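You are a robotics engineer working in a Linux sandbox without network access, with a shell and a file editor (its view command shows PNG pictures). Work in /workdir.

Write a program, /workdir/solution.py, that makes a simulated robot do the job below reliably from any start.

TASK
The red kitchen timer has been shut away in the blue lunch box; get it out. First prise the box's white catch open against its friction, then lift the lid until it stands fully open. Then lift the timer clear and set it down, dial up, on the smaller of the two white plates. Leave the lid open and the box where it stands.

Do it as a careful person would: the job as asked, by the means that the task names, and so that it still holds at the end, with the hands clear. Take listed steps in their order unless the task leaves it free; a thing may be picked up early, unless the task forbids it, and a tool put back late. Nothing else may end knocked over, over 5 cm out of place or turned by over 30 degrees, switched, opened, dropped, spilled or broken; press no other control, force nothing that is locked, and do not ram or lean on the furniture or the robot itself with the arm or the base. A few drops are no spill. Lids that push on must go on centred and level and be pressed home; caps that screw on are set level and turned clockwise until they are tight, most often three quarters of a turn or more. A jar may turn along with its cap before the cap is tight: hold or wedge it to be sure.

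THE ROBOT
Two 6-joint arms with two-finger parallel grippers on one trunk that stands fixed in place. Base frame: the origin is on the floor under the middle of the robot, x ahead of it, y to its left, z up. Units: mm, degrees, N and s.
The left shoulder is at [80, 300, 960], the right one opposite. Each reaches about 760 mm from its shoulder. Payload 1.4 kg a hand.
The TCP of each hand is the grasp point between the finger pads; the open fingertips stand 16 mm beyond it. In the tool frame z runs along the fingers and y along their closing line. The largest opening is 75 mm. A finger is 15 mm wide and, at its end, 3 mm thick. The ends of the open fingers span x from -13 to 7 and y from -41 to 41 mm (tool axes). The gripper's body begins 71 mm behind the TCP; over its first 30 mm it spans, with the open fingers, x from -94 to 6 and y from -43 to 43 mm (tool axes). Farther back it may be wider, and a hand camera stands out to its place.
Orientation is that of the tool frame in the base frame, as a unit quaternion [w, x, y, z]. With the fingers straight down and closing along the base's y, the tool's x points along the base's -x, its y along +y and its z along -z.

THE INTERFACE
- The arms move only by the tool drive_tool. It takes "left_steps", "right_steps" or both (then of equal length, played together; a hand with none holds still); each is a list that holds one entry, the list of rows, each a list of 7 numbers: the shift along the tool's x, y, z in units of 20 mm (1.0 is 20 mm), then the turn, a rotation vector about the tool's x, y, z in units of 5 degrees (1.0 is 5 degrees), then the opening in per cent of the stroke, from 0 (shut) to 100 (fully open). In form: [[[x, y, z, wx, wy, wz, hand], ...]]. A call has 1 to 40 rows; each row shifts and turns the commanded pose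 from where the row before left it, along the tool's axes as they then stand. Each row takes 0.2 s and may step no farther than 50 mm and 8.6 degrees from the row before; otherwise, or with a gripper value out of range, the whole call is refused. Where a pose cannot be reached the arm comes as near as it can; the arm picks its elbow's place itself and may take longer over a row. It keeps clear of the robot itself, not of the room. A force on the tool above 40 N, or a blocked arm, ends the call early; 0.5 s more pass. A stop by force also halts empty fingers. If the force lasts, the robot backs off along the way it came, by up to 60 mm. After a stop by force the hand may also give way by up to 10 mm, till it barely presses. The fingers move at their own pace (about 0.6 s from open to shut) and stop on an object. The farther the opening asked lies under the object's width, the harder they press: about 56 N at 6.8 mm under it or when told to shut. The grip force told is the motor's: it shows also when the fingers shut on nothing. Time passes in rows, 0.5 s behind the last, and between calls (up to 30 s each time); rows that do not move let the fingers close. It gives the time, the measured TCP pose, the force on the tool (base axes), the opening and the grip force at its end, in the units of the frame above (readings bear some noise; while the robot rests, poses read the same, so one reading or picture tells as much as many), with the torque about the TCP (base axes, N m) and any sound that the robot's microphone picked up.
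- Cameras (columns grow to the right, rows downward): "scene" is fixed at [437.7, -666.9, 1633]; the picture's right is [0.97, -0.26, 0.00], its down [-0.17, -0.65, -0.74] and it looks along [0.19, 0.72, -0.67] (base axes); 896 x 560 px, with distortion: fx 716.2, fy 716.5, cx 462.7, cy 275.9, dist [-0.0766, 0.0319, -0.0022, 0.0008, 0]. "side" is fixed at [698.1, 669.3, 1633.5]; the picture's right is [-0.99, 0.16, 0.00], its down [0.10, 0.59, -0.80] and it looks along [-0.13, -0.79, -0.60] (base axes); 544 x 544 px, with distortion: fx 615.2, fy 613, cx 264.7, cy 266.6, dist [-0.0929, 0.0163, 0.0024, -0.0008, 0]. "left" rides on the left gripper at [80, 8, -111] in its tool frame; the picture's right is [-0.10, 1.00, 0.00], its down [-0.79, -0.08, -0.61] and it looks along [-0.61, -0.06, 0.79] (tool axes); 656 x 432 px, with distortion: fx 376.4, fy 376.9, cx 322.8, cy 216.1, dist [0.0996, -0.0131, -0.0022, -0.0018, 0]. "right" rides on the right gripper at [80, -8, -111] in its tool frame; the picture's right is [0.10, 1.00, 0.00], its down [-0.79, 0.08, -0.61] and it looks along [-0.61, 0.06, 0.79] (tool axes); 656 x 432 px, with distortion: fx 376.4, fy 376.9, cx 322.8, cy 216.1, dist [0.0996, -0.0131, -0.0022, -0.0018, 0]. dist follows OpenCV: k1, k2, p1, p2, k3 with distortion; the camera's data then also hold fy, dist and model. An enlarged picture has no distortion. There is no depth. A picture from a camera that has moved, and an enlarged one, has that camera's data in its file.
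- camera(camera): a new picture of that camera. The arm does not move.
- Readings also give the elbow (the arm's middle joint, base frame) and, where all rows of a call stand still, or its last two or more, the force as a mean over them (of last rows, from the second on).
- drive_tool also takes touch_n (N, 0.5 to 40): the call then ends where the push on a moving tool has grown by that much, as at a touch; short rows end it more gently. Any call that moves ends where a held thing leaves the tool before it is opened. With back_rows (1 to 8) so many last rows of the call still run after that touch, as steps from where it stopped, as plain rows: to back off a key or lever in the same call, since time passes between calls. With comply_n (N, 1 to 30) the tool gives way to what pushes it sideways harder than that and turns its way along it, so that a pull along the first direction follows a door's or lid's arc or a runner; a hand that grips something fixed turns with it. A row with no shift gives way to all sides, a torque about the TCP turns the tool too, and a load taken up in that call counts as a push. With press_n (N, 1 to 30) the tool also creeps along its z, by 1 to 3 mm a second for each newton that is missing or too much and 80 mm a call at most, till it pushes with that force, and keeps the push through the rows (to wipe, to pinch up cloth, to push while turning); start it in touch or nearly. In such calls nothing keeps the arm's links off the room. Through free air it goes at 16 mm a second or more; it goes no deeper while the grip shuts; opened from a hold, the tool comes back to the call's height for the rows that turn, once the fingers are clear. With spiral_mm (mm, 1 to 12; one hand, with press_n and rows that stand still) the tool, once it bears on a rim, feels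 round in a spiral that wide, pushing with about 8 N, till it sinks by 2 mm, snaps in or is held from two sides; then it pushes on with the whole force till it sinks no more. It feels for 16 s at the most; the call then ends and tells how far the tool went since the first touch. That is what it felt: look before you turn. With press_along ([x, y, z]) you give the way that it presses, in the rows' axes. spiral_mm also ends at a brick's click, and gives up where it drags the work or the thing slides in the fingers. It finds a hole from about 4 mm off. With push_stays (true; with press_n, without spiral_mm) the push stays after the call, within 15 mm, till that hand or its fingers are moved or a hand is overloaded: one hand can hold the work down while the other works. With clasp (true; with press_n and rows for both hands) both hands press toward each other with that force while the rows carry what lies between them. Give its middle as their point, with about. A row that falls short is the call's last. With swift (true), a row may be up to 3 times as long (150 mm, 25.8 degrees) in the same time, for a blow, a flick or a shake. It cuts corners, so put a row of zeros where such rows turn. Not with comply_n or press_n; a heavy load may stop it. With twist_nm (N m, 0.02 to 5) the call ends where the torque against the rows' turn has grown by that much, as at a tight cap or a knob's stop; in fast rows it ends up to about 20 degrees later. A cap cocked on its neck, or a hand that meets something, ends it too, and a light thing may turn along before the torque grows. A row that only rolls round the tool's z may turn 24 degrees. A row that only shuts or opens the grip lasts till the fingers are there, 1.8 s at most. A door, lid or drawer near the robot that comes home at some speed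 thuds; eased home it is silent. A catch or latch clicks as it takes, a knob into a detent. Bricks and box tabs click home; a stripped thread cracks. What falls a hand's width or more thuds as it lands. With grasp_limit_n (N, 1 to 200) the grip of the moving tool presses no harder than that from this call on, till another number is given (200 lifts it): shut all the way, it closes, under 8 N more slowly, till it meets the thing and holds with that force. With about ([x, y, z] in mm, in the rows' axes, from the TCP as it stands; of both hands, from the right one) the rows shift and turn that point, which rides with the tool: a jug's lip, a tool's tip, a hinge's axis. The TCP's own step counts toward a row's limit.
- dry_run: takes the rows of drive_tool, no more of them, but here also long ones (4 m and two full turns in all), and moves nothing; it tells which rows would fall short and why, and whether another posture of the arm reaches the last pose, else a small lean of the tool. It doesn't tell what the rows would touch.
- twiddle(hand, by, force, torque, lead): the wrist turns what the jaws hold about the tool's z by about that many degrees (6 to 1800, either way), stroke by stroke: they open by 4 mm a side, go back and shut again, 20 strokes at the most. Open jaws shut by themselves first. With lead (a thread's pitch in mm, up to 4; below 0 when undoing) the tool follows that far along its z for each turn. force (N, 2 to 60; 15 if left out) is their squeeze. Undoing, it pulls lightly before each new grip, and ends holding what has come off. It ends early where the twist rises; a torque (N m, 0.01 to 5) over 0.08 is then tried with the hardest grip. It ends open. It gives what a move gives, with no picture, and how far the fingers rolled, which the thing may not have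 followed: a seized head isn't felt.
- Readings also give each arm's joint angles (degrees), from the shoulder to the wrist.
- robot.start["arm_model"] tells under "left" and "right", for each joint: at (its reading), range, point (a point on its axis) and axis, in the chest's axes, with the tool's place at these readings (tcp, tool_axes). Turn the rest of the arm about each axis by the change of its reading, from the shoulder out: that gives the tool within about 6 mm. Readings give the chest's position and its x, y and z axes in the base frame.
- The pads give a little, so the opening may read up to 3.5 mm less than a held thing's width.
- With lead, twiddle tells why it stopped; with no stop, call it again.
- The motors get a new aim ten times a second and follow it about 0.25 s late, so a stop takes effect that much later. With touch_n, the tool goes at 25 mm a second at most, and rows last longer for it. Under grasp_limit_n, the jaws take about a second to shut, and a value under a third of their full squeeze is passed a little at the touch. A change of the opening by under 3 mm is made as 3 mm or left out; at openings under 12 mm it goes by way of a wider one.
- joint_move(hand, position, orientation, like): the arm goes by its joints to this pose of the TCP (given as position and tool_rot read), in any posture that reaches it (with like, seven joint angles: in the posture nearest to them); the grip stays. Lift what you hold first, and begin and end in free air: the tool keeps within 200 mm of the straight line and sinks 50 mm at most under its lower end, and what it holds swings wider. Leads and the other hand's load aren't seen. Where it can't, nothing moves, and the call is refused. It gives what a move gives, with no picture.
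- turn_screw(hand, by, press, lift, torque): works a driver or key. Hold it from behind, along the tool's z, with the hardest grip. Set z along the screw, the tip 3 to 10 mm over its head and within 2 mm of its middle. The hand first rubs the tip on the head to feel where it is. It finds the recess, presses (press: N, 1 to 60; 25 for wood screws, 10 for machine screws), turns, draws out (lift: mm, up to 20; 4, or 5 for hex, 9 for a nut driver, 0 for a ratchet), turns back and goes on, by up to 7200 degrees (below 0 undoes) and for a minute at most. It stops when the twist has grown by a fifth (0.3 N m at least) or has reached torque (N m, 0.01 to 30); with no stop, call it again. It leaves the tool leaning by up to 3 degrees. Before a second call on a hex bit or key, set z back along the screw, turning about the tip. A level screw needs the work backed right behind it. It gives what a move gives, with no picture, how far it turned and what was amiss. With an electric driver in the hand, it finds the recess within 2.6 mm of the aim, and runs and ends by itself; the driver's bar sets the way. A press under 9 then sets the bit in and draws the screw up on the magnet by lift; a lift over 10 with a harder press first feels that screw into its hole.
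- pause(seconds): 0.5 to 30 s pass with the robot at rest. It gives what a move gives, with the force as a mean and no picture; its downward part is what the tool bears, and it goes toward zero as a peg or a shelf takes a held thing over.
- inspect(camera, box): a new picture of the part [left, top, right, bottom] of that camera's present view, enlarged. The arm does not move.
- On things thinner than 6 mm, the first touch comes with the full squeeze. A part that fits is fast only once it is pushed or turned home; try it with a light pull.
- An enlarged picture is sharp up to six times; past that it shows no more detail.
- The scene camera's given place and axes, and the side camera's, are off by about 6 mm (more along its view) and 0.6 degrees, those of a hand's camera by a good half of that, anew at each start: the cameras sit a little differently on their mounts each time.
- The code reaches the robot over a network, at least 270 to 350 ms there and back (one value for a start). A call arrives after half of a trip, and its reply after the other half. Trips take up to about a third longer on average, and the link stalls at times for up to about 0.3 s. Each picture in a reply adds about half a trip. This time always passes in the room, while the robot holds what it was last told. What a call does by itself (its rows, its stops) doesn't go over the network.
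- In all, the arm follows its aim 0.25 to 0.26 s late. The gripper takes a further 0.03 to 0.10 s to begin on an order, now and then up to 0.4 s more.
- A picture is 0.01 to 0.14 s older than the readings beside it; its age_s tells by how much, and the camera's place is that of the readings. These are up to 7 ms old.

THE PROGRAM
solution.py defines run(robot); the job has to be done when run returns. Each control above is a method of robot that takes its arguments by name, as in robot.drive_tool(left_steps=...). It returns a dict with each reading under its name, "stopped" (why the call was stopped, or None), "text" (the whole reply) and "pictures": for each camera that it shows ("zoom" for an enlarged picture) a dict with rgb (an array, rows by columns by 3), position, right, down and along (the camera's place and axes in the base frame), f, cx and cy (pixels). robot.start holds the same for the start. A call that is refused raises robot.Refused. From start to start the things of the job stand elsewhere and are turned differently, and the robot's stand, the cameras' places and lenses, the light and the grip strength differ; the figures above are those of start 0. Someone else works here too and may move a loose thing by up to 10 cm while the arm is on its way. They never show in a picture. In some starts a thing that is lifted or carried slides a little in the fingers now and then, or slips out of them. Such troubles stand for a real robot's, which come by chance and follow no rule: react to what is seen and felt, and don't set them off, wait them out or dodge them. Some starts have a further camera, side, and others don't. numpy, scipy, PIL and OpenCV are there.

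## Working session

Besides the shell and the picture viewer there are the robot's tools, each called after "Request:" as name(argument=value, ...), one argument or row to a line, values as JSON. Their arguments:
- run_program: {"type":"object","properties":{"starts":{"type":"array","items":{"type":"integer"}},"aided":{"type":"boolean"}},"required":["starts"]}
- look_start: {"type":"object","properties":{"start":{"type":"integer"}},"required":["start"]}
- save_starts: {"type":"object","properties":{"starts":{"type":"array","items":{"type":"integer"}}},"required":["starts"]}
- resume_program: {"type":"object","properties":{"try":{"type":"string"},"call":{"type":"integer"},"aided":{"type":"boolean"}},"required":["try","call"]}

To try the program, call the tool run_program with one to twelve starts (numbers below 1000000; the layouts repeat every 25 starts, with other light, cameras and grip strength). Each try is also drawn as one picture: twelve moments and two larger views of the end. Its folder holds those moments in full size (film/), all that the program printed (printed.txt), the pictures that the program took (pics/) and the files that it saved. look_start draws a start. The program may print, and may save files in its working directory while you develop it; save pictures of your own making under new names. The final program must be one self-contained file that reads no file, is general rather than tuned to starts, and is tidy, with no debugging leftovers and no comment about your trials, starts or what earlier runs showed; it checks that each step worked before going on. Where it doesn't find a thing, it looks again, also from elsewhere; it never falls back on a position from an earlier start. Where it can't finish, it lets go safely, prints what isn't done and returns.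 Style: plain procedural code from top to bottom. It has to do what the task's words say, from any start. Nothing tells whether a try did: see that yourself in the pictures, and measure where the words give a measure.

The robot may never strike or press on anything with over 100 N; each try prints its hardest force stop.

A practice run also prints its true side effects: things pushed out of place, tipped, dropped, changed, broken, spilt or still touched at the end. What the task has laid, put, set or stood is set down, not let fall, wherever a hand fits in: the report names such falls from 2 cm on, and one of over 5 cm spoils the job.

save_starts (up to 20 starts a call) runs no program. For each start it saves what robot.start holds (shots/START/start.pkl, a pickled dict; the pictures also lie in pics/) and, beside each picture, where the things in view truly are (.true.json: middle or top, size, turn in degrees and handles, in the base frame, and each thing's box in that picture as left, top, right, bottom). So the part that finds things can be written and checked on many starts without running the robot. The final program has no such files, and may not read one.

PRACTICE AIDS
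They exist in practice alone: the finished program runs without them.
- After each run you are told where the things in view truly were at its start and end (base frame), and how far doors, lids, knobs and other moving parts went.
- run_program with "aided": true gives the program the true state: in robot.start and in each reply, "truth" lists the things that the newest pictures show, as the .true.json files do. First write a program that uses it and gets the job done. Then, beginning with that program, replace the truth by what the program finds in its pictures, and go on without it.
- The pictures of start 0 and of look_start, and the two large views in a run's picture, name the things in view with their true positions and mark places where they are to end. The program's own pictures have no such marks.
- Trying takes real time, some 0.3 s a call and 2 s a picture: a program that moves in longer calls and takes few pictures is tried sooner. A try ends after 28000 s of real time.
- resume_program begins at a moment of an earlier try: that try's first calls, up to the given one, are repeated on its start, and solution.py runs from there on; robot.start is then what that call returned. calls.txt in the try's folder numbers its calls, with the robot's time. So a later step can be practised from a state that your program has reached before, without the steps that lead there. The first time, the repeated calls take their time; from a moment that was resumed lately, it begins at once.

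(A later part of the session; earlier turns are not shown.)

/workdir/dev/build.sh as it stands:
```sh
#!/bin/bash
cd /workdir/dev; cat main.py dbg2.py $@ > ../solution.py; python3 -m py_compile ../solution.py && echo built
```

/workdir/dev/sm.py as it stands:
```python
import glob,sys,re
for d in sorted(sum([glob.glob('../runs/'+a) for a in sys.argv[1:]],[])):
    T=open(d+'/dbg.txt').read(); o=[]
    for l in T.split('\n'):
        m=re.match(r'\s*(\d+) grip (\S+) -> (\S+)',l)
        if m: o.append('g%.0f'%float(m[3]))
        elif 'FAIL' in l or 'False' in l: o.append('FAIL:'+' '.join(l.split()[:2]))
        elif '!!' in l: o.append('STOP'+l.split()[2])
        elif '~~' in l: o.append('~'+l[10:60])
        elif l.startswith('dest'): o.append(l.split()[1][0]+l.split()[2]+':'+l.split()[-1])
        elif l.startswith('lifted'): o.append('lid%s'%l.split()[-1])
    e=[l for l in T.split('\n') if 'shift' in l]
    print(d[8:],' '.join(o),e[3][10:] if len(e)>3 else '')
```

View /workdir/runs/024_start22/film.png

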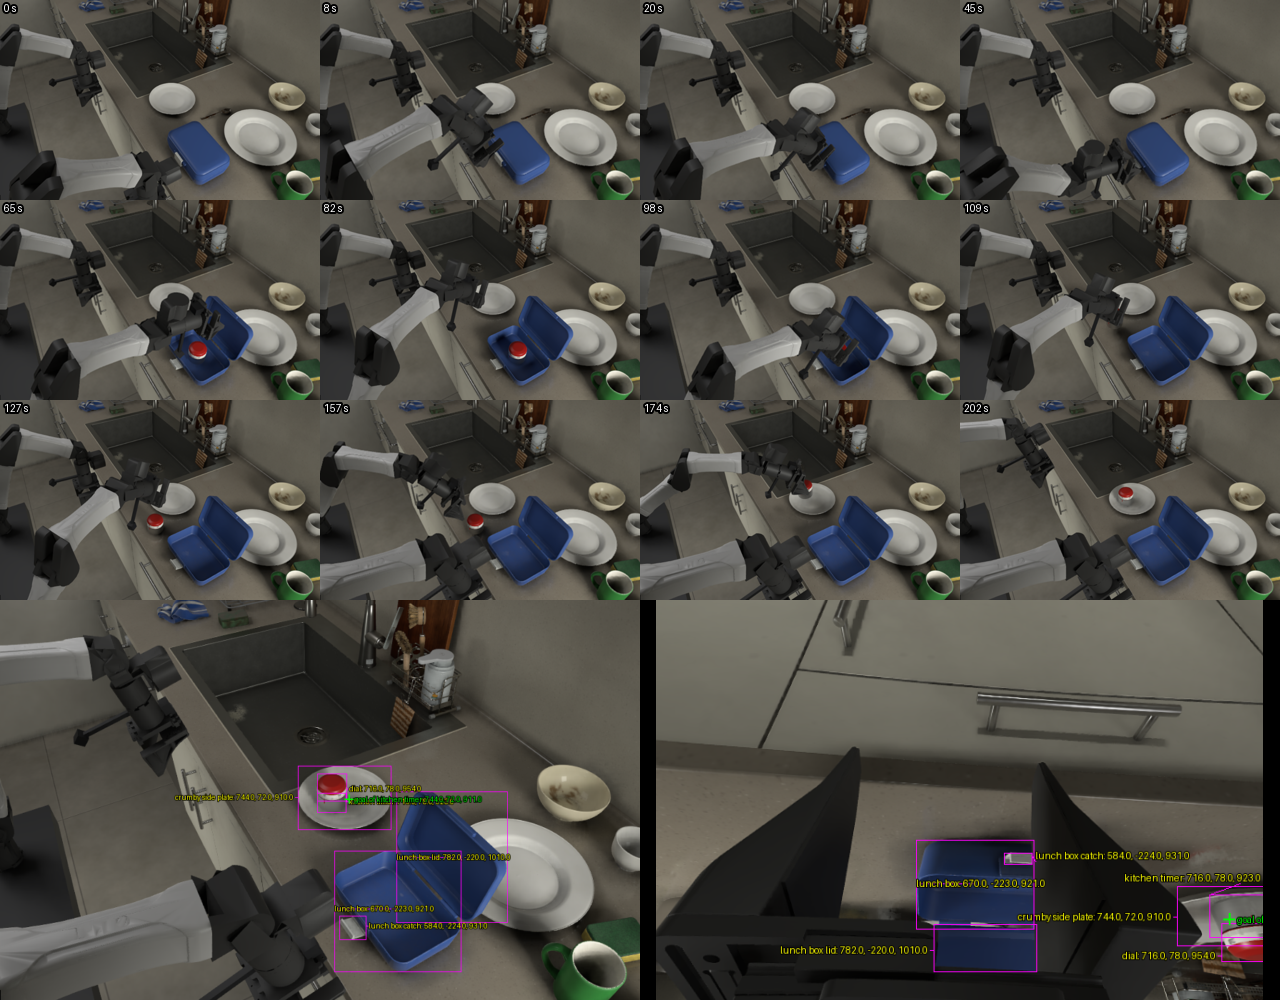

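View /workdir/runs/024_start21/film.png

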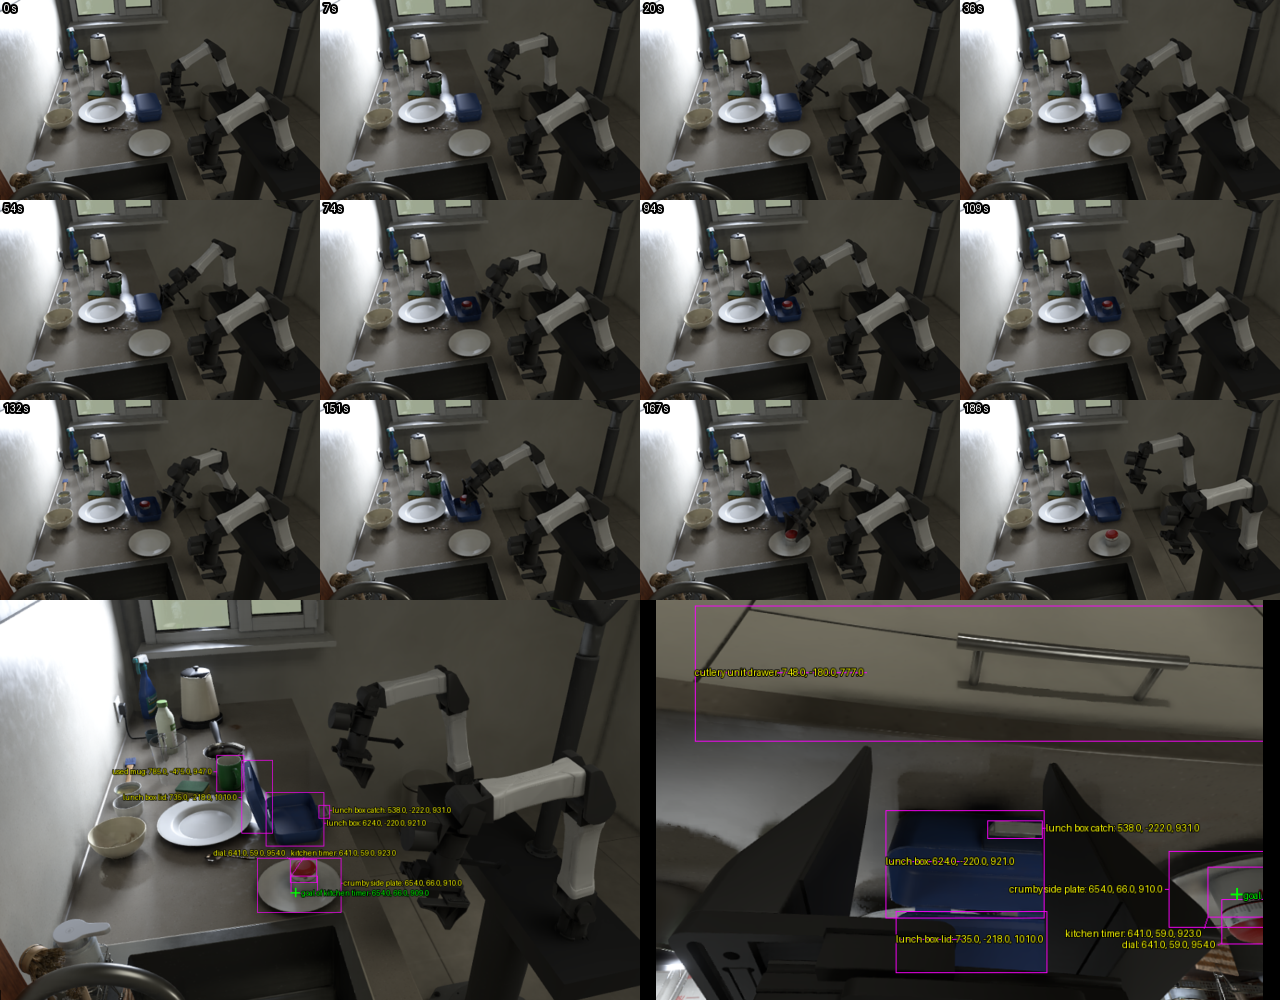

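```bash
cd /workdir/runs; ls 024_start21; grep -il "left the tool\|stopped" 024_*/calls.txt; sed -n 48,66p 024_start21/calls.txt | cut -c1-200
```

```text
calls.txt
film
film.png
pics
printed.txt
solution.py
48 88.4 s drive_tool
49 90.0 s drive_tool
50 92.4 s drive_tool
51 93.2 s drive_tool
52 93.5 s camera
53 95.8 s drive_tool
54 98.5 s drive_tool
55 101.7 s drive_tool
56 103.1 s pause
57 103.4 s camera
58 103.9 s camera
59 108.0 s drive_tool
60 109.4 s pause
61 109.7 s camera
62 112.2 s drive_tool
63 113.6 s pause
64 113.9 s camera
65 117.5 s drive_tool
66 119.1 s drive_tool
```

```bash
cd /workdir/dev; cp main.py main_final1.py; ./build.sh
```

```text
built
```

Request:
run_program(
  starts=[21,46,71,96,121,47,72,97,122,147,45,48],
  aided=true,
)

```text
start 21: the program ran to its end; ended at 127 s after 70 calls; force stops 0; side effects: none; picture: runs/025_start21/film.png
truly, at the start (base frame, mm): lunch box catch middle [544.0, -220.0, 944.0], turned to 0.0 degrees (shut 0.0, open 70.0); lunch box lid middle [617.0, -220.0, 967.0], turned to -0.0 degrees (shut 0.0, open 105.0); crumby side plate middle [654.0, 66.0, 910.0], turned -2.0 degrees; lunch box middle [620.0, -220.0, 921.0], turned -90.0 degrees; cutlery unit drawer middle [748.0, -180.0, 777.0], slid to 0.0 (shut 0.0, open 565.0); used mug middle [785.0, -475.0, 947.0], turned 110.0 degrees
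truly, at the end (base frame, mm): lunch box catch middle [539.0, -221.0, 931.0], turned to 68.8 degrees (shut 0.0, open 70.0); lunch box lid middle [736.0, -218.0, 1010.0], turned to 105.0 degrees (shut 0.0, open 105.0); kitchen timer middle [643.0, 59.0, 923.0], turned -65.0 degrees; crumby side plate middle [654.0, 66.0, 910.0], turned -2.0 degrees; lunch box middle [624.0, -220.0, 921.0], turned -89.0 degrees; dial middle [643.0, 59.0, 954.0], turned to 0.0 degrees (shut 0.0, open 355.0); cutlery unit drawer middle [748.0, -180.0, 777.0], slid to 0.0 (shut 0.0, open 565.0); used mug middle [785.0, -475.0, 947.0], turned 110.0 degrees
truly, parts that move: lunch box catch turns from 0 (shut) to 70 (open) degrees: 0 at the start, 0 to 68.8 on the way, 68.8 at the end; lunch box lid turns from 0 (shut) to 105 (open) degrees: -0 at the start, -0 to 105 on the way, 105 at the end; cutlery unit drawer slides from 0 (shut) to 565 (open) mm: 0 at the start, 0 to 0 on the way, 0 at the end; dial turns from 0 (shut) to 355 (open) degrees: 0 at the start, 0 to 0 on the way, 0 at the end
Done: the lunch box stands open and the timer is on the small plate.

start 46: the program ran to its end; ended at 134 s after 71 calls; force stops 0; side effects: none; picture: runs/025_start46/film.png
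truly, at the start (base frame, mm): lunch box catch middle [544.0, -220.0, 944.0], turned to 0.0 degrees (shut 0.0, open 70.0); lunch box lid middle [617.0, -220.0, 967.0], turned to -0.0 degrees (shut 0.0, open 105.0); crumby side plate middle [654.0, 66.0, 910.0], turned -2.0 degrees; lunch box middle [620.0, -220.0, 921.0], turned -90.0 degrees; cutlery unit drawer middle [748.0, -180.0, 777.0], slid to 0.0 (shut 0.0, open 565.0); used mug middle [785.0, -475.0, 947.0], turned 110.0 degrees
truly, at the end (base frame, mm): lunch box catch middle [539.0, -223.0, 931.0], turned to 70.0 degrees (shut 0.0, open 70.0); lunch box lid middle [736.0, -219.0, 1010.0], turned to 105.0 degrees (shut 0.0, open 105.0); kitchen timer middle [640.0, 60.0, 923.0], turned -65.0 degrees; crumby side plate middle [654.0, 66.0, 910.0], turned -2.0 degrees; lunch box middle [625.0, -221.0, 921.0], turned -89.0 degrees; dial middle [640.0, 60.0, 954.0], turned to 0.0 degrees (shut 0.0, open 355.0); cutlery unit drawer middle [748.0, -180.0, 777.0], slid to 0.0 (shut 0.0, open 565.0); used mug middle [785.0, -475.0, 947.0], turned 110.0 degrees
truly, parts that move: lunch box catch turns from 0 (shut) to 70 (open) degrees: 0 at the start, 0 to 70 on the way, 70 at the end; lunch box lid turns from 0 (shut) to 105 (open) degrees: -0 at the start, -0 to 105 on the way, 105 at the end; cutlery unit drawer slides from 0 (shut) to 565 (open) mm: 0 at the start, 0 to 0 on the way, 0 at the end; dial turns from 0 (shut) to 355 (open) degrees: 0 at the start, 0 to 0 on the way, 0 at the end
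Done: the lunch box stands open and the timer is on the small plate.

start 71: the program ran to its end; ended at 138 s after 72 calls; force stops 0; side effects: none; picture: runs/025_start71/film.png
truly, at the start (base frame, mm): lunch box catch middle [544.0, -220.0, 944.0], turned to 0.0 degrees (shut 0.0, open 70.0); lunch box lid middle [617.0, -220.0, 967.0], turned to -0.0 degrees (shut 0.0, open 105.0); crumby side plate middle [654.0, 66.0, 910.0], turned -2.0 degrees; lunch box middle [620.0, -220.0, 921.0], turned -90.0 degrees; cutlery unit drawer middle [748.0, -180.0, 777.0], slid to 0.0 (shut 0.0, open 565.0); used mug middle [785.0, -475.0, 947.0], turned 110.0 degrees
truly, at the end (base frame, mm): lunch box catch middle [541.0, -221.0, 931.0], turned to 68.9 degrees (shut 0.0, open 70.0); lunch box lid middle [739.0, -220.0, 1010.0], turned to 105.0 degrees (shut 0.0, open 105.0); kitchen timer middle [641.0, 59.0, 923.0], turned -67.0 degrees; crumby side plate middle [654.0, 66.0, 910.0], turned -2.0 degrees; lunch box middle [627.0, -220.0, 921.0], turned -90.0 degrees; dial middle [641.0, 59.0, 954.0], turned to 0.0 degrees (shut 0.0, open 355.0); used mug middle [785.0, -475.0, 947.0], turned 110.0 degrees; cutlery unit drawer middle [748.0, -180.0, 777.0], slid to 0.0 (shut 0.0, open 565.0)
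truly, parts that move: lunch box catch turns from 0 (shut) to 70 (open) degrees: 0 at the start, 0 to 68.9 on the way, 68.9 at the end; lunch box lid turns from 0 (shut) to 105 (open) degrees: -0 at the start, -0 to 105 on the way, 105 at the end; cutlery unit drawer slides from 0 (shut) to 565 (open) mm: 0 at the start, 0 to 0 on the way, 0 at the end; dial turns from 0 (shut) to 355 (open) degrees: 0 at the start, 0 to 0 on the way, 0 at the end
Done: the lunch box stands open and the timer is on the small plate.

start 96: the program ran to its end; ended at 136 s after 69 calls; force stops 0; side effects: none; picture: runs/025_start96/film.png
truly, at the start (base frame, mm): lunch box catch middle [544.0, -220.0, 944.0], turned to 0.0 degrees (shut 0.0, open 70.0); lunch box lid middle [617.0, -220.0, 967.0], turned to -0.0 degrees (shut 0.0, open 105.0); crumby side plate middle [654.0, 66.0, 910.0], turned -2.0 degrees; lunch box middle [620.0, -220.0, 921.0], turned -90.0 degrees; cutlery unit drawer middle [748.0, -180.0, 777.0], slid to 0.0 (shut 0.0, open 565.0); used mug middle [785.0, -475.0, 947.0], turned 110.0 degrees
truly, at the end (base frame, mm): lunch box catch middle [538.0, -222.0, 931.0], turned to 69.6 degrees (shut 0.0, open 70.0); lunch box lid middle [736.0, -219.0, 1010.0], turned to 105.0 degrees (shut 0.0, open 105.0); kitchen timer middle [648.0, 64.0, 923.0], turned -66.0 degrees; crumby side plate middle [654.0, 66.0, 910.0], turned -2.0 degrees; lunch box middle [624.0, -221.0, 921.0], turned -89.0 degrees; dial middle [648.0, 64.0, 954.0], turned to 0.0 degrees (shut 0.0, open 355.0); used mug middle [785.0, -475.0, 947.0], turned 110.0 degrees; cutlery unit drawer middle [748.0, -180.0, 777.0], slid to 0.0 (shut 0.0, open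 565.0)
truly, parts that move: lunch box catch turns from 0 (shut) to 70 (open) degrees: 0 at the start, 0 to 69.6 on the way, 69.6 at the end; lunch box lid turns from 0 (shut) to 105 (open) degrees: -0 at the start, -0 to 105 on the way, 105 at the end; cutlery unit drawer slides from 0 (shut) to 565 (open) mm: 0 at the start, 0 to 0 on the way, 0 at the end; dial turns from 0 (shut) to 355 (open) degrees: 0 at the start, 0 to 0 on the way, 0 at the end
Done: the lunch box stands open and the timer is on the small plate.

start 121: the program ran to its end; ended at 126 s after 68 calls; force stops 0; side effects: none; picture: runs/025_start121/film.png
truly, at the start (base frame, mm): lunch box catch middle [544.0, -220.0, 944.0], turned to 0.0 degrees (shut 0.0, open 70.0); lunch box lid middle [617.0, -220.0, 967.0], turned to -0.0 degrees (shut 0.0, open 105.0); crumby side plate middle [654.0, 66.0, 910.0], turned -2.0 degrees; lunch box middle [620.0, -220.0, 921.0], turned -90.0 degrees; cutlery unit drawer middle [748.0, -180.0, 777.0], slid to 0.0 (shut 0.0, open 565.0); used mug middle [785.0, -475.0, 947.0], turned 110.0 degrees
truly, at the end (base frame, mm): lunch box catch middle [537.0, -224.0, 931.0], turned to 69.1 degrees (shut 0.0, open 70.0); lunch box lid middle [735.0, -218.0, 1010.0], turned to 105.0 degrees (shut 0.0, open 105.0); kitchen timer middle [640.0, 58.0, 923.0], turned -64.0 degrees; crumby side plate middle [654.0, 66.0, 910.0], turned -2.0 degrees; lunch box middle [623.0, -221.0, 921.0], turned -88.0 degrees; dial middle [640.0, 58.0, 954.0], turned to 0.0 degrees (shut 0.0, open 355.0); cutlery unit drawer middle [748.0, -180.0, 777.0], slid to 0.0 (shut 0.0, open 565.0); used mug middle [785.0, -475.0, 947.0], turned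 110.0 degrees
truly, parts that move: lunch box catch turns from 0 (shut) to 70 (open) degrees: 0 at the start, 0 to 69.1 on the way, 69.1 at the end; lunch box lid turns from 0 (shut) to 105 (open) degrees: -0 at the start, -0 to 105 on the way, 105 at the end; cutlery unit drawer slides from 0 (shut) to 565 (open) mm: 0 at the start, 0 to 0 on the way, 0 at the end; dial turns from 0 (shut) to 355 (open) degrees: 0 at the start, 0 to 0 on the way, 0 at the end
Done: the lunch box stands open and the timer is on the small plate.

start 47: the program ran to its end; ended at 207 s after 123 calls; force stops 0; side effects: none; picture: runs/025_start47/film.png
truly, at the start (base frame, mm): lunch box catch middle [594.0, -220.0, 944.0], turned to 0.0 degrees (shut 0.0, open 70.0); lunch box lid middle [667.0, -220.0, 967.0], turned to -0.0 degrees (shut 0.0, open 105.0); crumby side plate middle [744.0, 72.0, 910.0], turned 168.0 degrees; lunch box middle [670.0, -220.0, 921.0], turned -90.0 degrees; cutlery unit drawer middle [798.0, -180.0, 777.0], slid to 0.0 (shut 0.0, open 565.0)
truly, at the end (base frame, mm): lunch box catch middle [597.0, -221.0, 931.0], turned to 70.0 degrees (shut 0.0, open 70.0); lunch box lid middle [795.0, -219.0, 1010.0], turned to 105.0 degrees (shut 0.0, open 105.0); kitchen timer middle [716.0, 82.0, 923.0], turned -60.0 degrees; crumby side plate middle [744.0, 72.0, 910.0], turned 168.0 degrees; lunch box middle [683.0, -220.0, 921.0], turned -89.0 degrees; dial middle [716.0, 82.0, 954.0], turned to 0.2 degrees (shut 0.0, open 355.0)
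truly, parts that move: lunch box catch turns from 0 (shut) to 70 (open) degrees: 0 at the start, 0 to 70 on the way, 70 at the end; lunch box lid turns from 0 (shut) to 105 (open) degrees: -0 at the start, -0 to 105 on the way, 105 at the end; cutlery unit drawer slides from 0 (shut) to 565 (open) mm: 0 at the start, 0 to 0 on the way, 0 at the end; dial turns from 0 (shut) to 355 (open) degrees: 0 at the start, 0 to 0.2 on the way, 0.2 at the end; clip jaw turns from -20 (shut) to 24 (open) degrees: -0 at the start, -0 to -0 on the way, -0 at the end
Stopped, as the timer is out of reach. Not done: stand the timer on the small plate.

start 72: the program ran to its end; ended at 202 s after 112 calls; force stops 0; side effects: none; picture: runs/025_start72/film.png
truly, at the start (base frame, mm): lunch box catch middle [594.0, -220.0, 944.0], turned to 0.0 degrees (shut 0.0, open 70.0); lunch box lid middle [667.0, -220.0, 967.0], turned to -0.0 degrees (shut 0.0, open 105.0); crumby side plate middle [744.0, 72.0, 910.0], turned 168.0 degrees; lunch box middle [670.0, -220.0, 921.0], turned -90.0 degrees; cutlery unit drawer middle [798.0, -180.0, 777.0], slid to 0.0 (shut 0.0, open 565.0)
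truly, at the end (base frame, mm): lunch box catch middle [588.0, -220.0, 931.0], turned to 68.2 degrees (shut 0.0, open 70.0); lunch box lid middle [786.0, -220.0, 1010.0], turned to 105.0 degrees (shut 0.0, open 105.0); kitchen timer middle [717.0, 78.0, 923.0], turned -60.0 degrees; crumby side plate middle [744.0, 72.0, 910.0], turned 168.0 degrees; lunch box middle [674.0, -220.0, 921.0], turned -90.0 degrees; dial middle [717.0, 78.0, 954.0], turned to 0.1 degrees (shut 0.0, open 355.0)
truly, parts that move: lunch box catch turns from 0 (shut) to 70 (open) degrees: 0 at the start, 0 to 68.2 on the way, 68.2 at the end; lunch box lid turns from 0 (shut) to 105 (open) degrees: -0 at the start, -0 to 105 on the way, 105 at the end; cutlery unit drawer slides from 0 (shut) to 565 (open) mm: 0 at the start, 0 to 0 on the way, 0 at the end; dial turns from 0 (shut) to 355 (open) degrees: 0 at the start, 0 to 0.2 on the way, 0.1 at the end; clip jaw turns from -20 (shut) to 24 (open) degrees: -0 at the start, -0 to -0 on the way, -0 at the end
Stopped, as the timer is out of reach. Not done: stand the timer on the small plate.

start 97: the program ran to its end; ended at 198 s after 115 calls; force stops 0; side effects: none; picture: runs/025_start97/film.png
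truly, at the start (base frame, mm): lunch box catch middle [594.0, -220.0, 944.0], turned to 0.0 degrees (shut 0.0, open 70.0); lunch box lid middle [667.0, -220.0, 967.0], turned to -0.0 degrees (shut 0.0, open 105.0); crumby side plate middle [744.0, 72.0, 910.0], turned 168.0 degrees; lunch box middle [670.0, -220.0, 921.0], turned -90.0 degrees; cutlery unit drawer middle [798.0, -180.0, 777.0], slid to 0.0 (shut 0.0, open 565.0)
truly, at the end (base frame, mm): lunch box catch middle [582.0, -224.0, 931.0], turned to 68.7 degrees (shut 0.0, open 70.0); lunch box lid middle [780.0, -218.0, 1010.0], turned to 105.0 degrees (shut 0.0, open 105.0); kitchen timer middle [716.0, 78.0, 923.0], turned -56.0 degrees; crumby side plate middle [744.0, 72.0, 910.0], turned 168.0 degrees; lunch box middle [668.0, -222.0, 921.0], turned -88.0 degrees; dial middle [716.0, 78.0, 954.0], turned to 0.0 degrees (shut 0.0, open 355.0)
truly, parts that move: lunch box catch turns from 0 (shut) to 70 (open) degrees: 0 at the start, 0 to 68.7 on the way, 68.7 at the end; lunch box lid turns from 0 (shut) to 105 (open) degrees: -0 at the start, -0 to 105 on the way, 105 at the end; cutlery unit drawer slides from 0 (shut) to 565 (open) mm: 0 at the start, 0 to 0 on the way, 0 at the end; dial turns from 0 (shut) to 355 (open) degrees: 0 at the start, 0 to 0 on the way, 0 at the end; clip jaw turns from -20 (shut) to 24 (open) degrees: -0 at the start, -0 to -0 on the way, -0 at the end
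Stopped, as the timer is out of reach. Not done: stand the timer on the small plate.

start 122: the program ran to its end; ended at 194 s after 109 calls; force stops 0; side effects: none; picture: runs/025_start122/film.png
truly, at the start (base frame, mm): lunch box catch middle [594.0, -220.0, 944.0], turned to 0.0 degrees (shut 0.0, open 70.0); lunch box lid middle [667.0, -220.0, 967.0], turned to -0.0 degrees (shut 0.0, open 105.0); crumby side plate middle [744.0, 72.0, 910.0], turned 168.0 degrees; lunch box middle [670.0, -220.0, 921.0], turned -90.0 degrees; cutlery unit drawer middle [798.0, -180.0, 777.0], slid to 0.0 (shut 0.0, open 565.0)
truly, at the end (base frame, mm): lunch box catch middle [586.0, -222.0, 931.0], turned to 70.0 degrees (shut 0.0, open 70.0); lunch box lid middle [783.0, -220.0, 1010.0], turned to 105.0 degrees (shut 0.0, open 105.0); kitchen timer middle [718.0, 77.0, 923.0], turned -59.0 degrees; crumby side plate middle [744.0, 72.0, 910.0], turned 168.0 degrees; lunch box middle [672.0, -221.0, 921.0], turned -89.0 degrees; dial middle [718.0, 77.0, 954.0], turned to 0.1 degrees (shut 0.0, open 355.0)
truly, parts that move: lunch box catch turns from 0 (shut) to 70 (open) degrees: 0 at the start, 0 to 70 on the way, 70 at the end; lunch box lid turns from 0 (shut) to 105 (open) degrees: -0 at the start, -0 to 105 on the way, 105 at the end; cutlery unit drawer slides from 0 (shut) to 565 (open) mm: 0 at the start, 0 to 0 on the way, 0 at the end; dial turns from 0 (shut) to 355 (open) degrees: 0 at the start, 0 to 0.1 on the way, 0.1 at the end; clip jaw turns from -20 (shut) to 24 (open) degrees: -0 at the start, -0 to -0 on the way, -0 at the end
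Stopped, as the timer is out of reach. Not done: stand the timer on the small plate.

start 147: the program ran to its end; ended at 210 s after 120 calls; force stops 0; side effects: none; picture: runs/025_start147/film.png
truly, at the start (base frame, mm): lunch box catch middle [594.0, -220.0, 944.0], turned to 0.0 degrees (shut 0.0, open 70.0); lunch box lid middle [667.0, -220.0, 967.0], turned to -0.0 degrees (shut 0.0, open 105.0); crumby side plate middle [744.0, 72.0, 910.0], turned 168.0 degrees; lunch box middle [670.0, -220.0, 921.0], turned -90.0 degrees; cutlery unit drawer middle [798.0, -180.0, 777.0], slid to 0.0 (shut 0.0, open 565.0)
truly, at the end (base frame, mm): lunch box catch middle [589.0, -224.0, 931.0], turned to 68.9 degrees (shut 0.0, open 70.0); lunch box lid middle [787.0, -220.0, 1010.0], turned to 105.0 degrees (shut 0.0, open 105.0); kitchen timer middle [716.0, 78.0, 923.0], turned -59.0 degrees; crumby side plate middle [744.0, 72.0, 910.0], turned 168.0 degrees; lunch box middle [675.0, -222.0, 921.0], turned -89.0 degrees; dial middle [716.0, 78.0, 954.0], turned to 0.2 degrees (shut 0.0, open 355.0)
truly, parts that move: lunch box catch turns from 0 (shut) to 70 (open) degrees: 0 at the start, 0 to 68.9 on the way, 68.9 at the end; lunch box lid turns from 0 (shut) to 105 (open) degrees: -0 at the start, -0 to 105 on the way, 105 at the end; cutlery unit drawer slides from 0 (shut) to 565 (open) mm: 0 at the start, 0 to 0 on the way, 0 at the end; dial turns from 0 (shut) to 355 (open) degrees: 0 at the start, 0 to 0.2 on the way, 0.2 at the end; clip jaw turns from -20 (shut) to 24 (open) degrees: -0 at the start, -0 to -0 on the way, -0 at the end
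Stopped, as the timer is out of reach. Not done: stand the timer on the small plate.

start 45: the program ran to its end; ended at 127 s after 72 calls; force stops 0; side effects: none; picture: runs/025_start45/film.png
truly, at the start (base frame, mm): lunch box catch middle [544.0, -170.0, 944.0], turned to 0.0 degrees (shut 0.0, open 70.0); lunch box lid middle [617.0, -170.0, 967.0], turned to -0.0 degrees (shut 0.0, open 105.0); crumby side plate middle [582.0, 84.0, 910.0], turned 17.0 degrees; lunch box middle [620.0, -170.0, 921.0], turned -90.0 degrees; cutlery unit drawer middle [748.0, -130.0, 777.0], slid to 0.0 (shut 0.0, open 565.0); used mug middle [785.0, -425.0, 947.0], turned 110.0 degrees
truly, at the end (base frame, mm): lunch box catch middle [541.0, -173.0, 931.0], turned to 68.4 degrees (shut 0.0, open 70.0); lunch box lid middle [738.0, -168.0, 1010.0], turned to 105.0 degrees (shut 0.0, open 105.0); kitchen timer middle [586.0, 90.0, 923.0], turned -65.0 degrees; crumby side plate middle [582.0, 84.0, 910.0], turned 17.0 degrees; lunch box middle [627.0, -171.0, 921.0], turned -89.0 degrees; dial middle [586.0, 90.0, 954.0], turned to 0.0 degrees (shut 0.0, open 355.0); used mug middle [785.0, -425.0, 947.0], turned 110.0 degrees; cutlery unit drawer middle [748.0, -130.0, 777.0], slid to 0.0 (shut 0.0, open 565.0)
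truly, parts that move: lunch box catch turns from 0 (shut) to 70 (open) degrees: 0 at the start, 0 to 68.4 on the way, 68.4 at the end; lunch box lid turns from 0 (shut) to 105 (open) degrees: -0 at the start, -0 to 105 on the way, 105 at the end; cutlery unit drawer slides from 0 (shut) to 565 (open) mm: 0 at the start, 0 to 0 on the way, 0 at the end; dial turns from 0 (shut) to 355 (open) degrees: 0 at the start, 0 to 0 on the way, 0 at the end
Done: the lunch box stands open and the timer is on the small plate.

start 48: the program ran to its end; ended at 135 s after 72 calls; force stops 0; side effects: none; picture: runs/025_start48/film.png
truly, at the start (base frame, mm): lunch box catch middle [544.0, -170.0, 944.0], turned to 0.0 degrees (shut 0.0, open 70.0); lunch box lid middle [617.0, -170.0, 967.0], turned to -0.0 degrees (shut 0.0, open 105.0); crumby side plate middle [583.0, 78.0, 910.0], turned 160.0 degrees; lunch box middle [620.0, -170.0, 921.0], turned -90.0 degrees; cutlery unit drawer middle [748.0, -130.0, 777.0], slid to 0.0 (shut 0.0, open 565.0); used mug middle [785.0, -425.0, 947.0], turned 110.0 degrees
truly, at the end (base frame, mm): lunch box catch middle [538.0, -171.0, 931.0], turned to 68.9 degrees (shut 0.0, open 70.0); lunch box lid middle [736.0, -170.0, 1010.0], turned to 105.0 degrees (shut 0.0, open 105.0); kitchen timer middle [590.0, 85.0, 923.0], turned -66.0 degrees; crumby side plate middle [583.0, 78.0, 910.0], turned 160.0 degrees; lunch box middle [624.0, -170.0, 921.0], turned -90.0 degrees; dial middle [590.0, 85.0, 954.0], turned to 0.0 degrees (shut 0.0, open 355.0); used mug middle [785.0, -425.0, 947.0], turned 110.0 degrees
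truly, parts that move: lunch box catch turns from 0 (shut) to 70 (open) degrees: 0 at the start, 0 to 68.9 on the way, 68.9 at the end; lunch box lid turns from 0 (shut) to 105 (open) degrees: -0 at the start, -0 to 105 on the way, 105 at the end; cutlery unit drawer slides from 0 (shut) to 565 (open) mm: 0 at the start, 0 to 0 on the way, 0 at the end; dial turns from 0 (shut) to 355 (open) degrees: 0 at the start, 0 to 0 on the way, 0 at the end
Done: the lunch box stands open and the timer is on the small plate.
```

```bash
cd /workdir/runs; python3 ../dev/sm.py >/dev/null; (cd ../dev; python3 sm.py '025*'); ls 024_start21/pics | grep png | tr '\n' ' '; sed -n 30,104p 024_start21/calls.txt | awk '{printf "%s:%s:%s ", $1,$2,substr($4,1,3)}'; echo; cat 025_start21/dbg.txt | cut -c1-170; sed -n '/dest left/,$p' 025_start47/dbg.txt | cut -c1-170
```

```text
025_start121 g40 g57 g39 g58 lid-1.6 r58:21 g61 r58:21 r58:21 g75 [-19.1 -18.9   0.3  -2.7   1.4   1.2]
025_start122 g40 g56 g39 g57 lid1.6 r58:176 g61 r46:176 r46:176 g75 l58:36 g61 l58:36 l58:36 g75 [  1.5 -17.3   4.    0.7  -0.2  -1.2]
025_start147 g40 g57 g39 g57 lid0.2 r58:175 g61 r46:175 r46:175 g75 l58:33 g61 l58:33 l58:33 g75 [ 4.2 -1.5  0.1 -0.7  0.1 -0.2]
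025_start21 g39 g57 g39 g56 lid-2.2 r58:18 g61 r58:18 r58:18 g75 [-29.1 -16.8  -0.9  -2.9   1.9   0.8]
025_start45 g40 g57 g40 g57 lid-0.4 r58:0 g61 r49:0 r49:0 g75 [-3.6  0.7  0.6  1.4  2.2 -0.8]
025_start46 g40 g57 g40 g57 lid0.2 r58:18 g61 r58:18 r58:18 g75 [-8.7  2.7  2.7 -2.1  1.1  0. ]
025_start47 g40 g57 g39 g57 lid1.0 r58:168 g61 r46:168 r46:168 g75 l58:33 g61 l58:33 l58:33 g75 [ 1.2  7.4  1.2 -0.5 -0.3 -1.2]
025_start48 g40 g57 g40 g56 lid-0.1 r58:0 g61 r52:0 r52:0 g75 [-9.4 -8.1  2.6 -2.8 -0.5  3.1]
025_start71 g40 g58 g39 g58 lid-0.1 r58:18 g61 r58:18 r58:18 g75 [-14.9  12.4   1.7  -2.2   0.9   0.2]
025_start72 g40 g57 g40 g57 lid-1.1 r58:175 g61 r46:175 r46:175 g75 l58:33 g61 l58:33 l58:33 g75 [-9.9 -6.6 -1.2 -0.8 -0.3 -1.7]
025_start96 g40 g57 g39 g57 lid-0.1 r58:18 g61 r58:18 r58:18 g75 [-5.   9.7  2.5 -2.2  1.   0.1]
025_start97 g39 g57 g39 g57 lid0.9 r58:178 g61 r46:178 r46:178 g75 l58:33 g61 l58:33 l58:33 g75 [-8.2 -4.9  1.1 -0.3  0.1 -0.7]
000_left.png 000_right.png 000_scene.png 000_side.png 001_scene.png 002_scene.png 004_right.png 008_scene.png 010_right.png 014_right.png 026_right.png 038_right.png 048_right.png 052_right.png 053_scene.png 057_right.png 060_right.png 066_scene.png 072_right.png 073_scene.png 077_right.png 080_right.png 087_scene.png 093_right.png 094_scene.png 097_right.png 101_right.png 107_scene.png 109_scene.png 119_right.png 120_scene.png 123_right.png 30:49.0:cam 31:51.9:dri 32:53.8:dri 33:62.2:dri 34:64.2:dri 35:67.0:dri 36:68.5:pau 37:68.8:cam 38:72.4:dri 39:73.8:pau 40:74.1:cam 41:74.6:cam 42:78.9:dri 43:80.3:pau 44:80.7:cam 45:83.1:dri 46:84.5:pau 47:84.8:cam 48:88.4:dri 49:90.0:dri 50:92.4:dri 51:93.2:dri 52:93.5:cam 53:95.8:dri 54:98.5:dri 55:101.7:dri 56:103.1:pau 57:103.4:cam 58:103.9:cam 59:108.0:dri 60:109.4:pau 61:109.7:cam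 62:112.2:dri 63:113.6:pau 64:113.9:cam 65:117.5:dri 66:119.1:dri 67:121.5:dri 68:122.5:dri 69:123.3:dri 70:123.6:cam 71:125.7:dri 72:128.3:dri 73:131.6:dri 74:133.0:pau 75:133.3:cam 76:133.8:cam 77:137.7:dri 78:139.1:pau 79:139.4:cam 80:141.8:dri 81:143.2:pau 82:143.5:cam 83:147.0:dri 84:148.6:dri 85:151.0:dri 86:152.0:dri 87:152.3:cam 88:157.4:dri 89:157.7:cam 90:162.1:dri 91:164.1:dri 92:165.1:dri 93:166.7:dri 94:169.3:dri 95:172.0:dri 96:173.0:dri 97:174.4:pau 98:174.7:cam 99:175.2:cam 100:177.2:dri 101:178.6:pau 102:178.9:cam 103:183.4:dri 104:185.6:dri 
  1 glance plate_in_room scene [641.6  46.  900. ] [ 1.6 -0.   1. ] [100]
  2 glance box_in_room scene [ 604.5 -242.8  900. ] [  1.6 -11.4  -0.5] [74]
calibrate right True [-0.5 -2.1 -0.8] [63 61]
  7 glance box_in_room scene [ 604.5 -242.8  900. ] [  1.6 -11.9  -0.5] [74]
  9 see_shut_box ok [10.5 23.4 -8.1  0.9  4.   1.6  1.5] [82 95] 1 c=0 l=-0 box=[620, -220, 921, -90] pl=[654, 66, 910, -2]
    shift [-32.9 -16.4  -3.6  -3.7   2.1   0.6]
 12 see_shut_box ok [-2.   0.6 -0.9 -0.2 -1.5 -0.3  0.8] [86 95] 1 c=0 l=-0 box=[620, -220, 921, -90] tim=[620, -220, 921, -90] pl=[654, 66, 910, -2]
    shift [-26.  -16.7   1.6  -2.2   1.8   0.9]
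 15 grip 0 -> 39.4 [ 516.1 -241.3  951.3] p41 y-0 F [-5.7, 0.6, -0.1]
 17 grip 57.0 -> 57.4 [ 506.1 -240.4  935.7] p79 y0 F [0.4, 0.7, 2.5]
 21 see_shut_box ok [ 0.1 -1.   0.3  0.1  1.  -0.3  1.5] [79 99] 41 c=38 l=-0 box=[620, -220, 921, -90] tim=[619, -220, 921, -90] pl=[654, 66, 910, -2]
    shift [-30.7 -16.7  -1.9  -3.3   2.    0.7]
 24 grip 0 -> 39.4 [ 513.7 -242.1  945.4] p41 y-1 F [-4.6, -0.4, -0.2]
 26 grip 57.0 -> 56.5 [ 508.7 -241.1  933.1] p72 y-1 F [-0.7, -0.6, 2.3]
 30 see_shut_box ok [ 2.4 -0.5  0.1 -0.1 -0.3  0.2  0.1] [82 99] 70 c=69 l=-0 box=[622, -220, 921, -90] tim=[622, -220, 921, -90] pl=[654, 66, 910, -2]
    shift [-29.1 -16.8  -0.9  -2.9   1.9   0.8]
lifted, drift -2.2
 37 see_open_box ok [ 6.   3.  -2.8 -0.2 -2.3  0.5  3.5] [54 62  4] 109 c=69 l=105 box=[624, -220, 921, -89] tim=[624, -220, 921, -89] pl=[654, 66, 910, -2]
 42 glance plate_in_room scene [641.6  45.9 900. ] [1.6 3.9 1. ] [100]
 42 see_plate ok [-6.2 15.7 61.5 14.8 -8.1  0. ] [25] [639.4  45.8 904.7] c=69 l=105 box=[624, -220, 921, -89] tim=[624, -220, 921, -89] pl=[654, 66, 910, -2]
    shift [-22.8 -11.1  -0.4  -1.8   2.3   0.4]
 45 see_timer ok [-5.8 -1.  -3.3] [100] [ 607.3 -242.4  900.7] 
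dest right 58 [626.1  36.8 906. ] off 18
 48 see_timer ok [ 0.9  1.7 -0. ] [98] [ 608.2 -240.8  900.6] 
 51 grip 0 -> 61.0 [ 609.4 -240.   937.6] p58 y6 F [-4.0, -0.3, -0.3]
 54 glance plate_in_room scene [641.6  46.  900. ] [1.6 4.  1. ] [100]
dest right 58 [626.1  36.8 906. ] off 18
 56 glance plate_in_room scene [641.7  46.4 900. ] [ 1.7 -3.6  1. ] [85]
dest right 58 [626.1  36.8 906. ] off 18
 60 grip 75.0 -> 75.0 [630.4  41.4 943.7] p61 y31 F [-0.1, 1.0, -0.1]
 65 glance plate_in_room scene [641.6  46.  900. ] [1.6 4.  1. ] [100]
 65 see_plate ok [  5.3 -13.2 -19.   -4.1  -1.2   0. ] [9] [642.1  45.3 900.4] c=69 l=105 box=[624, -220, 921, -89] tim=[643, 59, 923, -65] pl=[654, 66, 910, -2]
    shift [-23.1  -9.3  -0.3  -1.7   2.4   0.7]
 68 see_timer ok [ 1.9 -2.8  0.1] [90] [631.8  39.1 904.1] 
calls 70 time 126.8
dest left 58 [714.7  88.2 906. ] off 33
 99 see_timer ok [1.4 3.4 1.5] [95] [620.5 -26.  901.6] 
103 grip 0 -> 61.2 [620.8 -26.9 936.9] p58 y-30 F [3.0, -1.9, 0.2]
106 glance plate_in_room scene [746.1  78.1 900. ] [2.1 0.1 1. ] [100]
dest left 58 [714.7  88.2 906. ] off 33
108 glance plate_in_room scene [746.   78.4 900. ] [-2.   8.4  1. ] [83]
dest left 58 [714.7  88.2 906. ] off 33
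112 grip 75.0 -> 75.0 [717.4  86.1 943.3] p60 y-18 F [0.7, -0.4, -0.4]
118 glance plate_in_room scene [745.8  77.9 900. ] [ 1.8 -4.1  1. ] [92]
118 see_plate ok [ -6.6 -15.3  -6.8  -0.5  14.6   0. ] [25] [745.1  77.  900.2] c=70 l=105 box=[683, -220, 921, -89] tim=[716, 82, 923, -60] pl=[744, 72, 910, 168]
    shift [ 5.  -1.3  0.8  1.1  1.3 -0.9]
121 see_timer ok [ 1.5 -2.4  0.1] [100] [719.3  85.3 904.1] 
calls 123 time 206.4
```

```bash
cd /workdir; cat > solution.py <<'E'
def run(robot):
    print(robot.start["stopped"], robot.start["text"][:900])
E
python3 - <<'E'
from PIL import Image
d='/workdir/runs/024_start21/pics/'
ims=[Image.open(d+n+'.png') for n in ('060_right','080_right','101_right')]
sc=[Image.open(d+n+'.png').crop((300,190,560,360)).resize((656,429)) for n in ('066_scene','087_scene','107_scene')]
W=Image.new('RGB',(656*3,432*2))
for i,(a,b) in enumerate(zip(ims,sc)): W.paste(a,(656*i,0)); W.paste(b,(656*i,432))
W.resize((1476,648)).save('/tmp/m.png')
E
```

```text
(no output)
```

Request:
resume_program(
  try="024_start21",
  call=51,
)

```text
start 21: the program ran to its end; ended at 93 s after 0 calls; force stops 0; side effects: none; picture: runs/026_start21/film.png
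truly, at the start (base frame, mm): lunch box catch middle [544.0, -220.0, 944.0], turned to 0.0 degrees (shut 0.0, open 70.0); lunch box lid middle [617.0, -220.0, 967.0], turned to -0.0 degrees (shut 0.0, open 105.0); crumby side plate middle [654.0, 66.0, 910.0], turned -2.0 degrees; lunch box middle [620.0, -220.0, 921.0], turned -90.0 degrees; cutlery unit drawer middle [748.0, -180.0, 777.0], slid to 0.0 (shut 0.0, open 565.0); used mug middle [785.0, -475.0, 947.0], turned 110.0 degrees
truly, at the end (base frame, mm): lunch box catch middle [538.0, -222.0, 931.0], turned to 69.2 degrees (shut 0.0, open 70.0); lunch box lid middle [736.0, -218.0, 1010.0], turned to 105.0 degrees (shut 0.0, open 105.0); kitchen timer middle [620.0, -221.0, 921.0], turned -92.0 degrees; crumby side plate middle [654.0, 66.0, 910.0], turned -2.0 degrees; dial middle [620.0, -221.0, 952.0], turned to 0.1 degrees (shut 0.0, open 355.0); lunch box middle [624.0, -220.0, 921.0], turned -89.0 degrees; cutlery unit drawer middle [748.0, -180.0, 777.0], slid to 0.0 (shut 0.0, open 565.0); used teaspoon middle [810.0, -90.0, 907.0], turned -10.0 degrees; greasy dinner plate middle [875.0, -270.0, 912.0], turned -90.0 degrees; used mug middle [785.0, -475.0, 947.0], turned 110.0 degrees; sponge middle [915.0, -465.0, 916.0]
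truly, parts that move: lunch box catch turns from 0 (shut) to 70 (open) degrees: 0 at the start, 0 to 69.2 on the way, 69.2 at the end; lunch box lid turns from 0 (shut) to 105 (open) degrees: -0 at the start, -0 to 105 on the way, 105 at the end; cutlery unit drawer slides from 0 (shut) to 565 (open) mm: 0 at the start, 0 to 0 on the way, 0 at the end; dial turns from 0 (shut) to 355 (open) degrees: 0.1 at the start, 0.1 to 0.1 on the way, 0.1 at the end
stopped in row 1 (right hand): the held thing left the tool; the commanded pose is now the measured one time: 93.2
left_position: [397.5, 302.7, 885.8]
left_tool_rot: [0.002, 0.001, 1.0, 0.003]
left_contact_force: [0.1, -0.2, -1.3]
left_moment: [0.02, 0.01, 0.03]
left_gripper_width: 75.0
left_gripper_force: 0.0
left_joint angles: [-0.2, 26.6, 0.0, 93.1, 60.0, 90.4, -0.3]
left_elbow: [198.0, 301.1, 1195.8]
right_position: [626.0, -225.1, 995.2]
right_tool_rot: [0.472, -0.06, 0.879, 0.039]
right_contact_force: [3.4, 0.5, -0.8]
right_moment: [-0.03, 0.12, 0.01]
right_gripper_width: 0.0
right_gripper_force: 37.5
right_joint angles: [7.2, 28.1, 0.0, 82.2, 13.2, 88.8, 0.0]
right_elbow: [203.1, -282.1, 1193.1]
right joints allow a turn about the tool's z of: [120.0, -120.0]
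chest position: [0.2, 0.0, 960.1]
chest axes: [[1.0, 0.0, 0.0], [0.0, 1.0, 0.0], [0.0, 0.0, 1.0]]
stopped in row 1 (right hand): the held thing left the tool; the commanded pose is now the measured one
```

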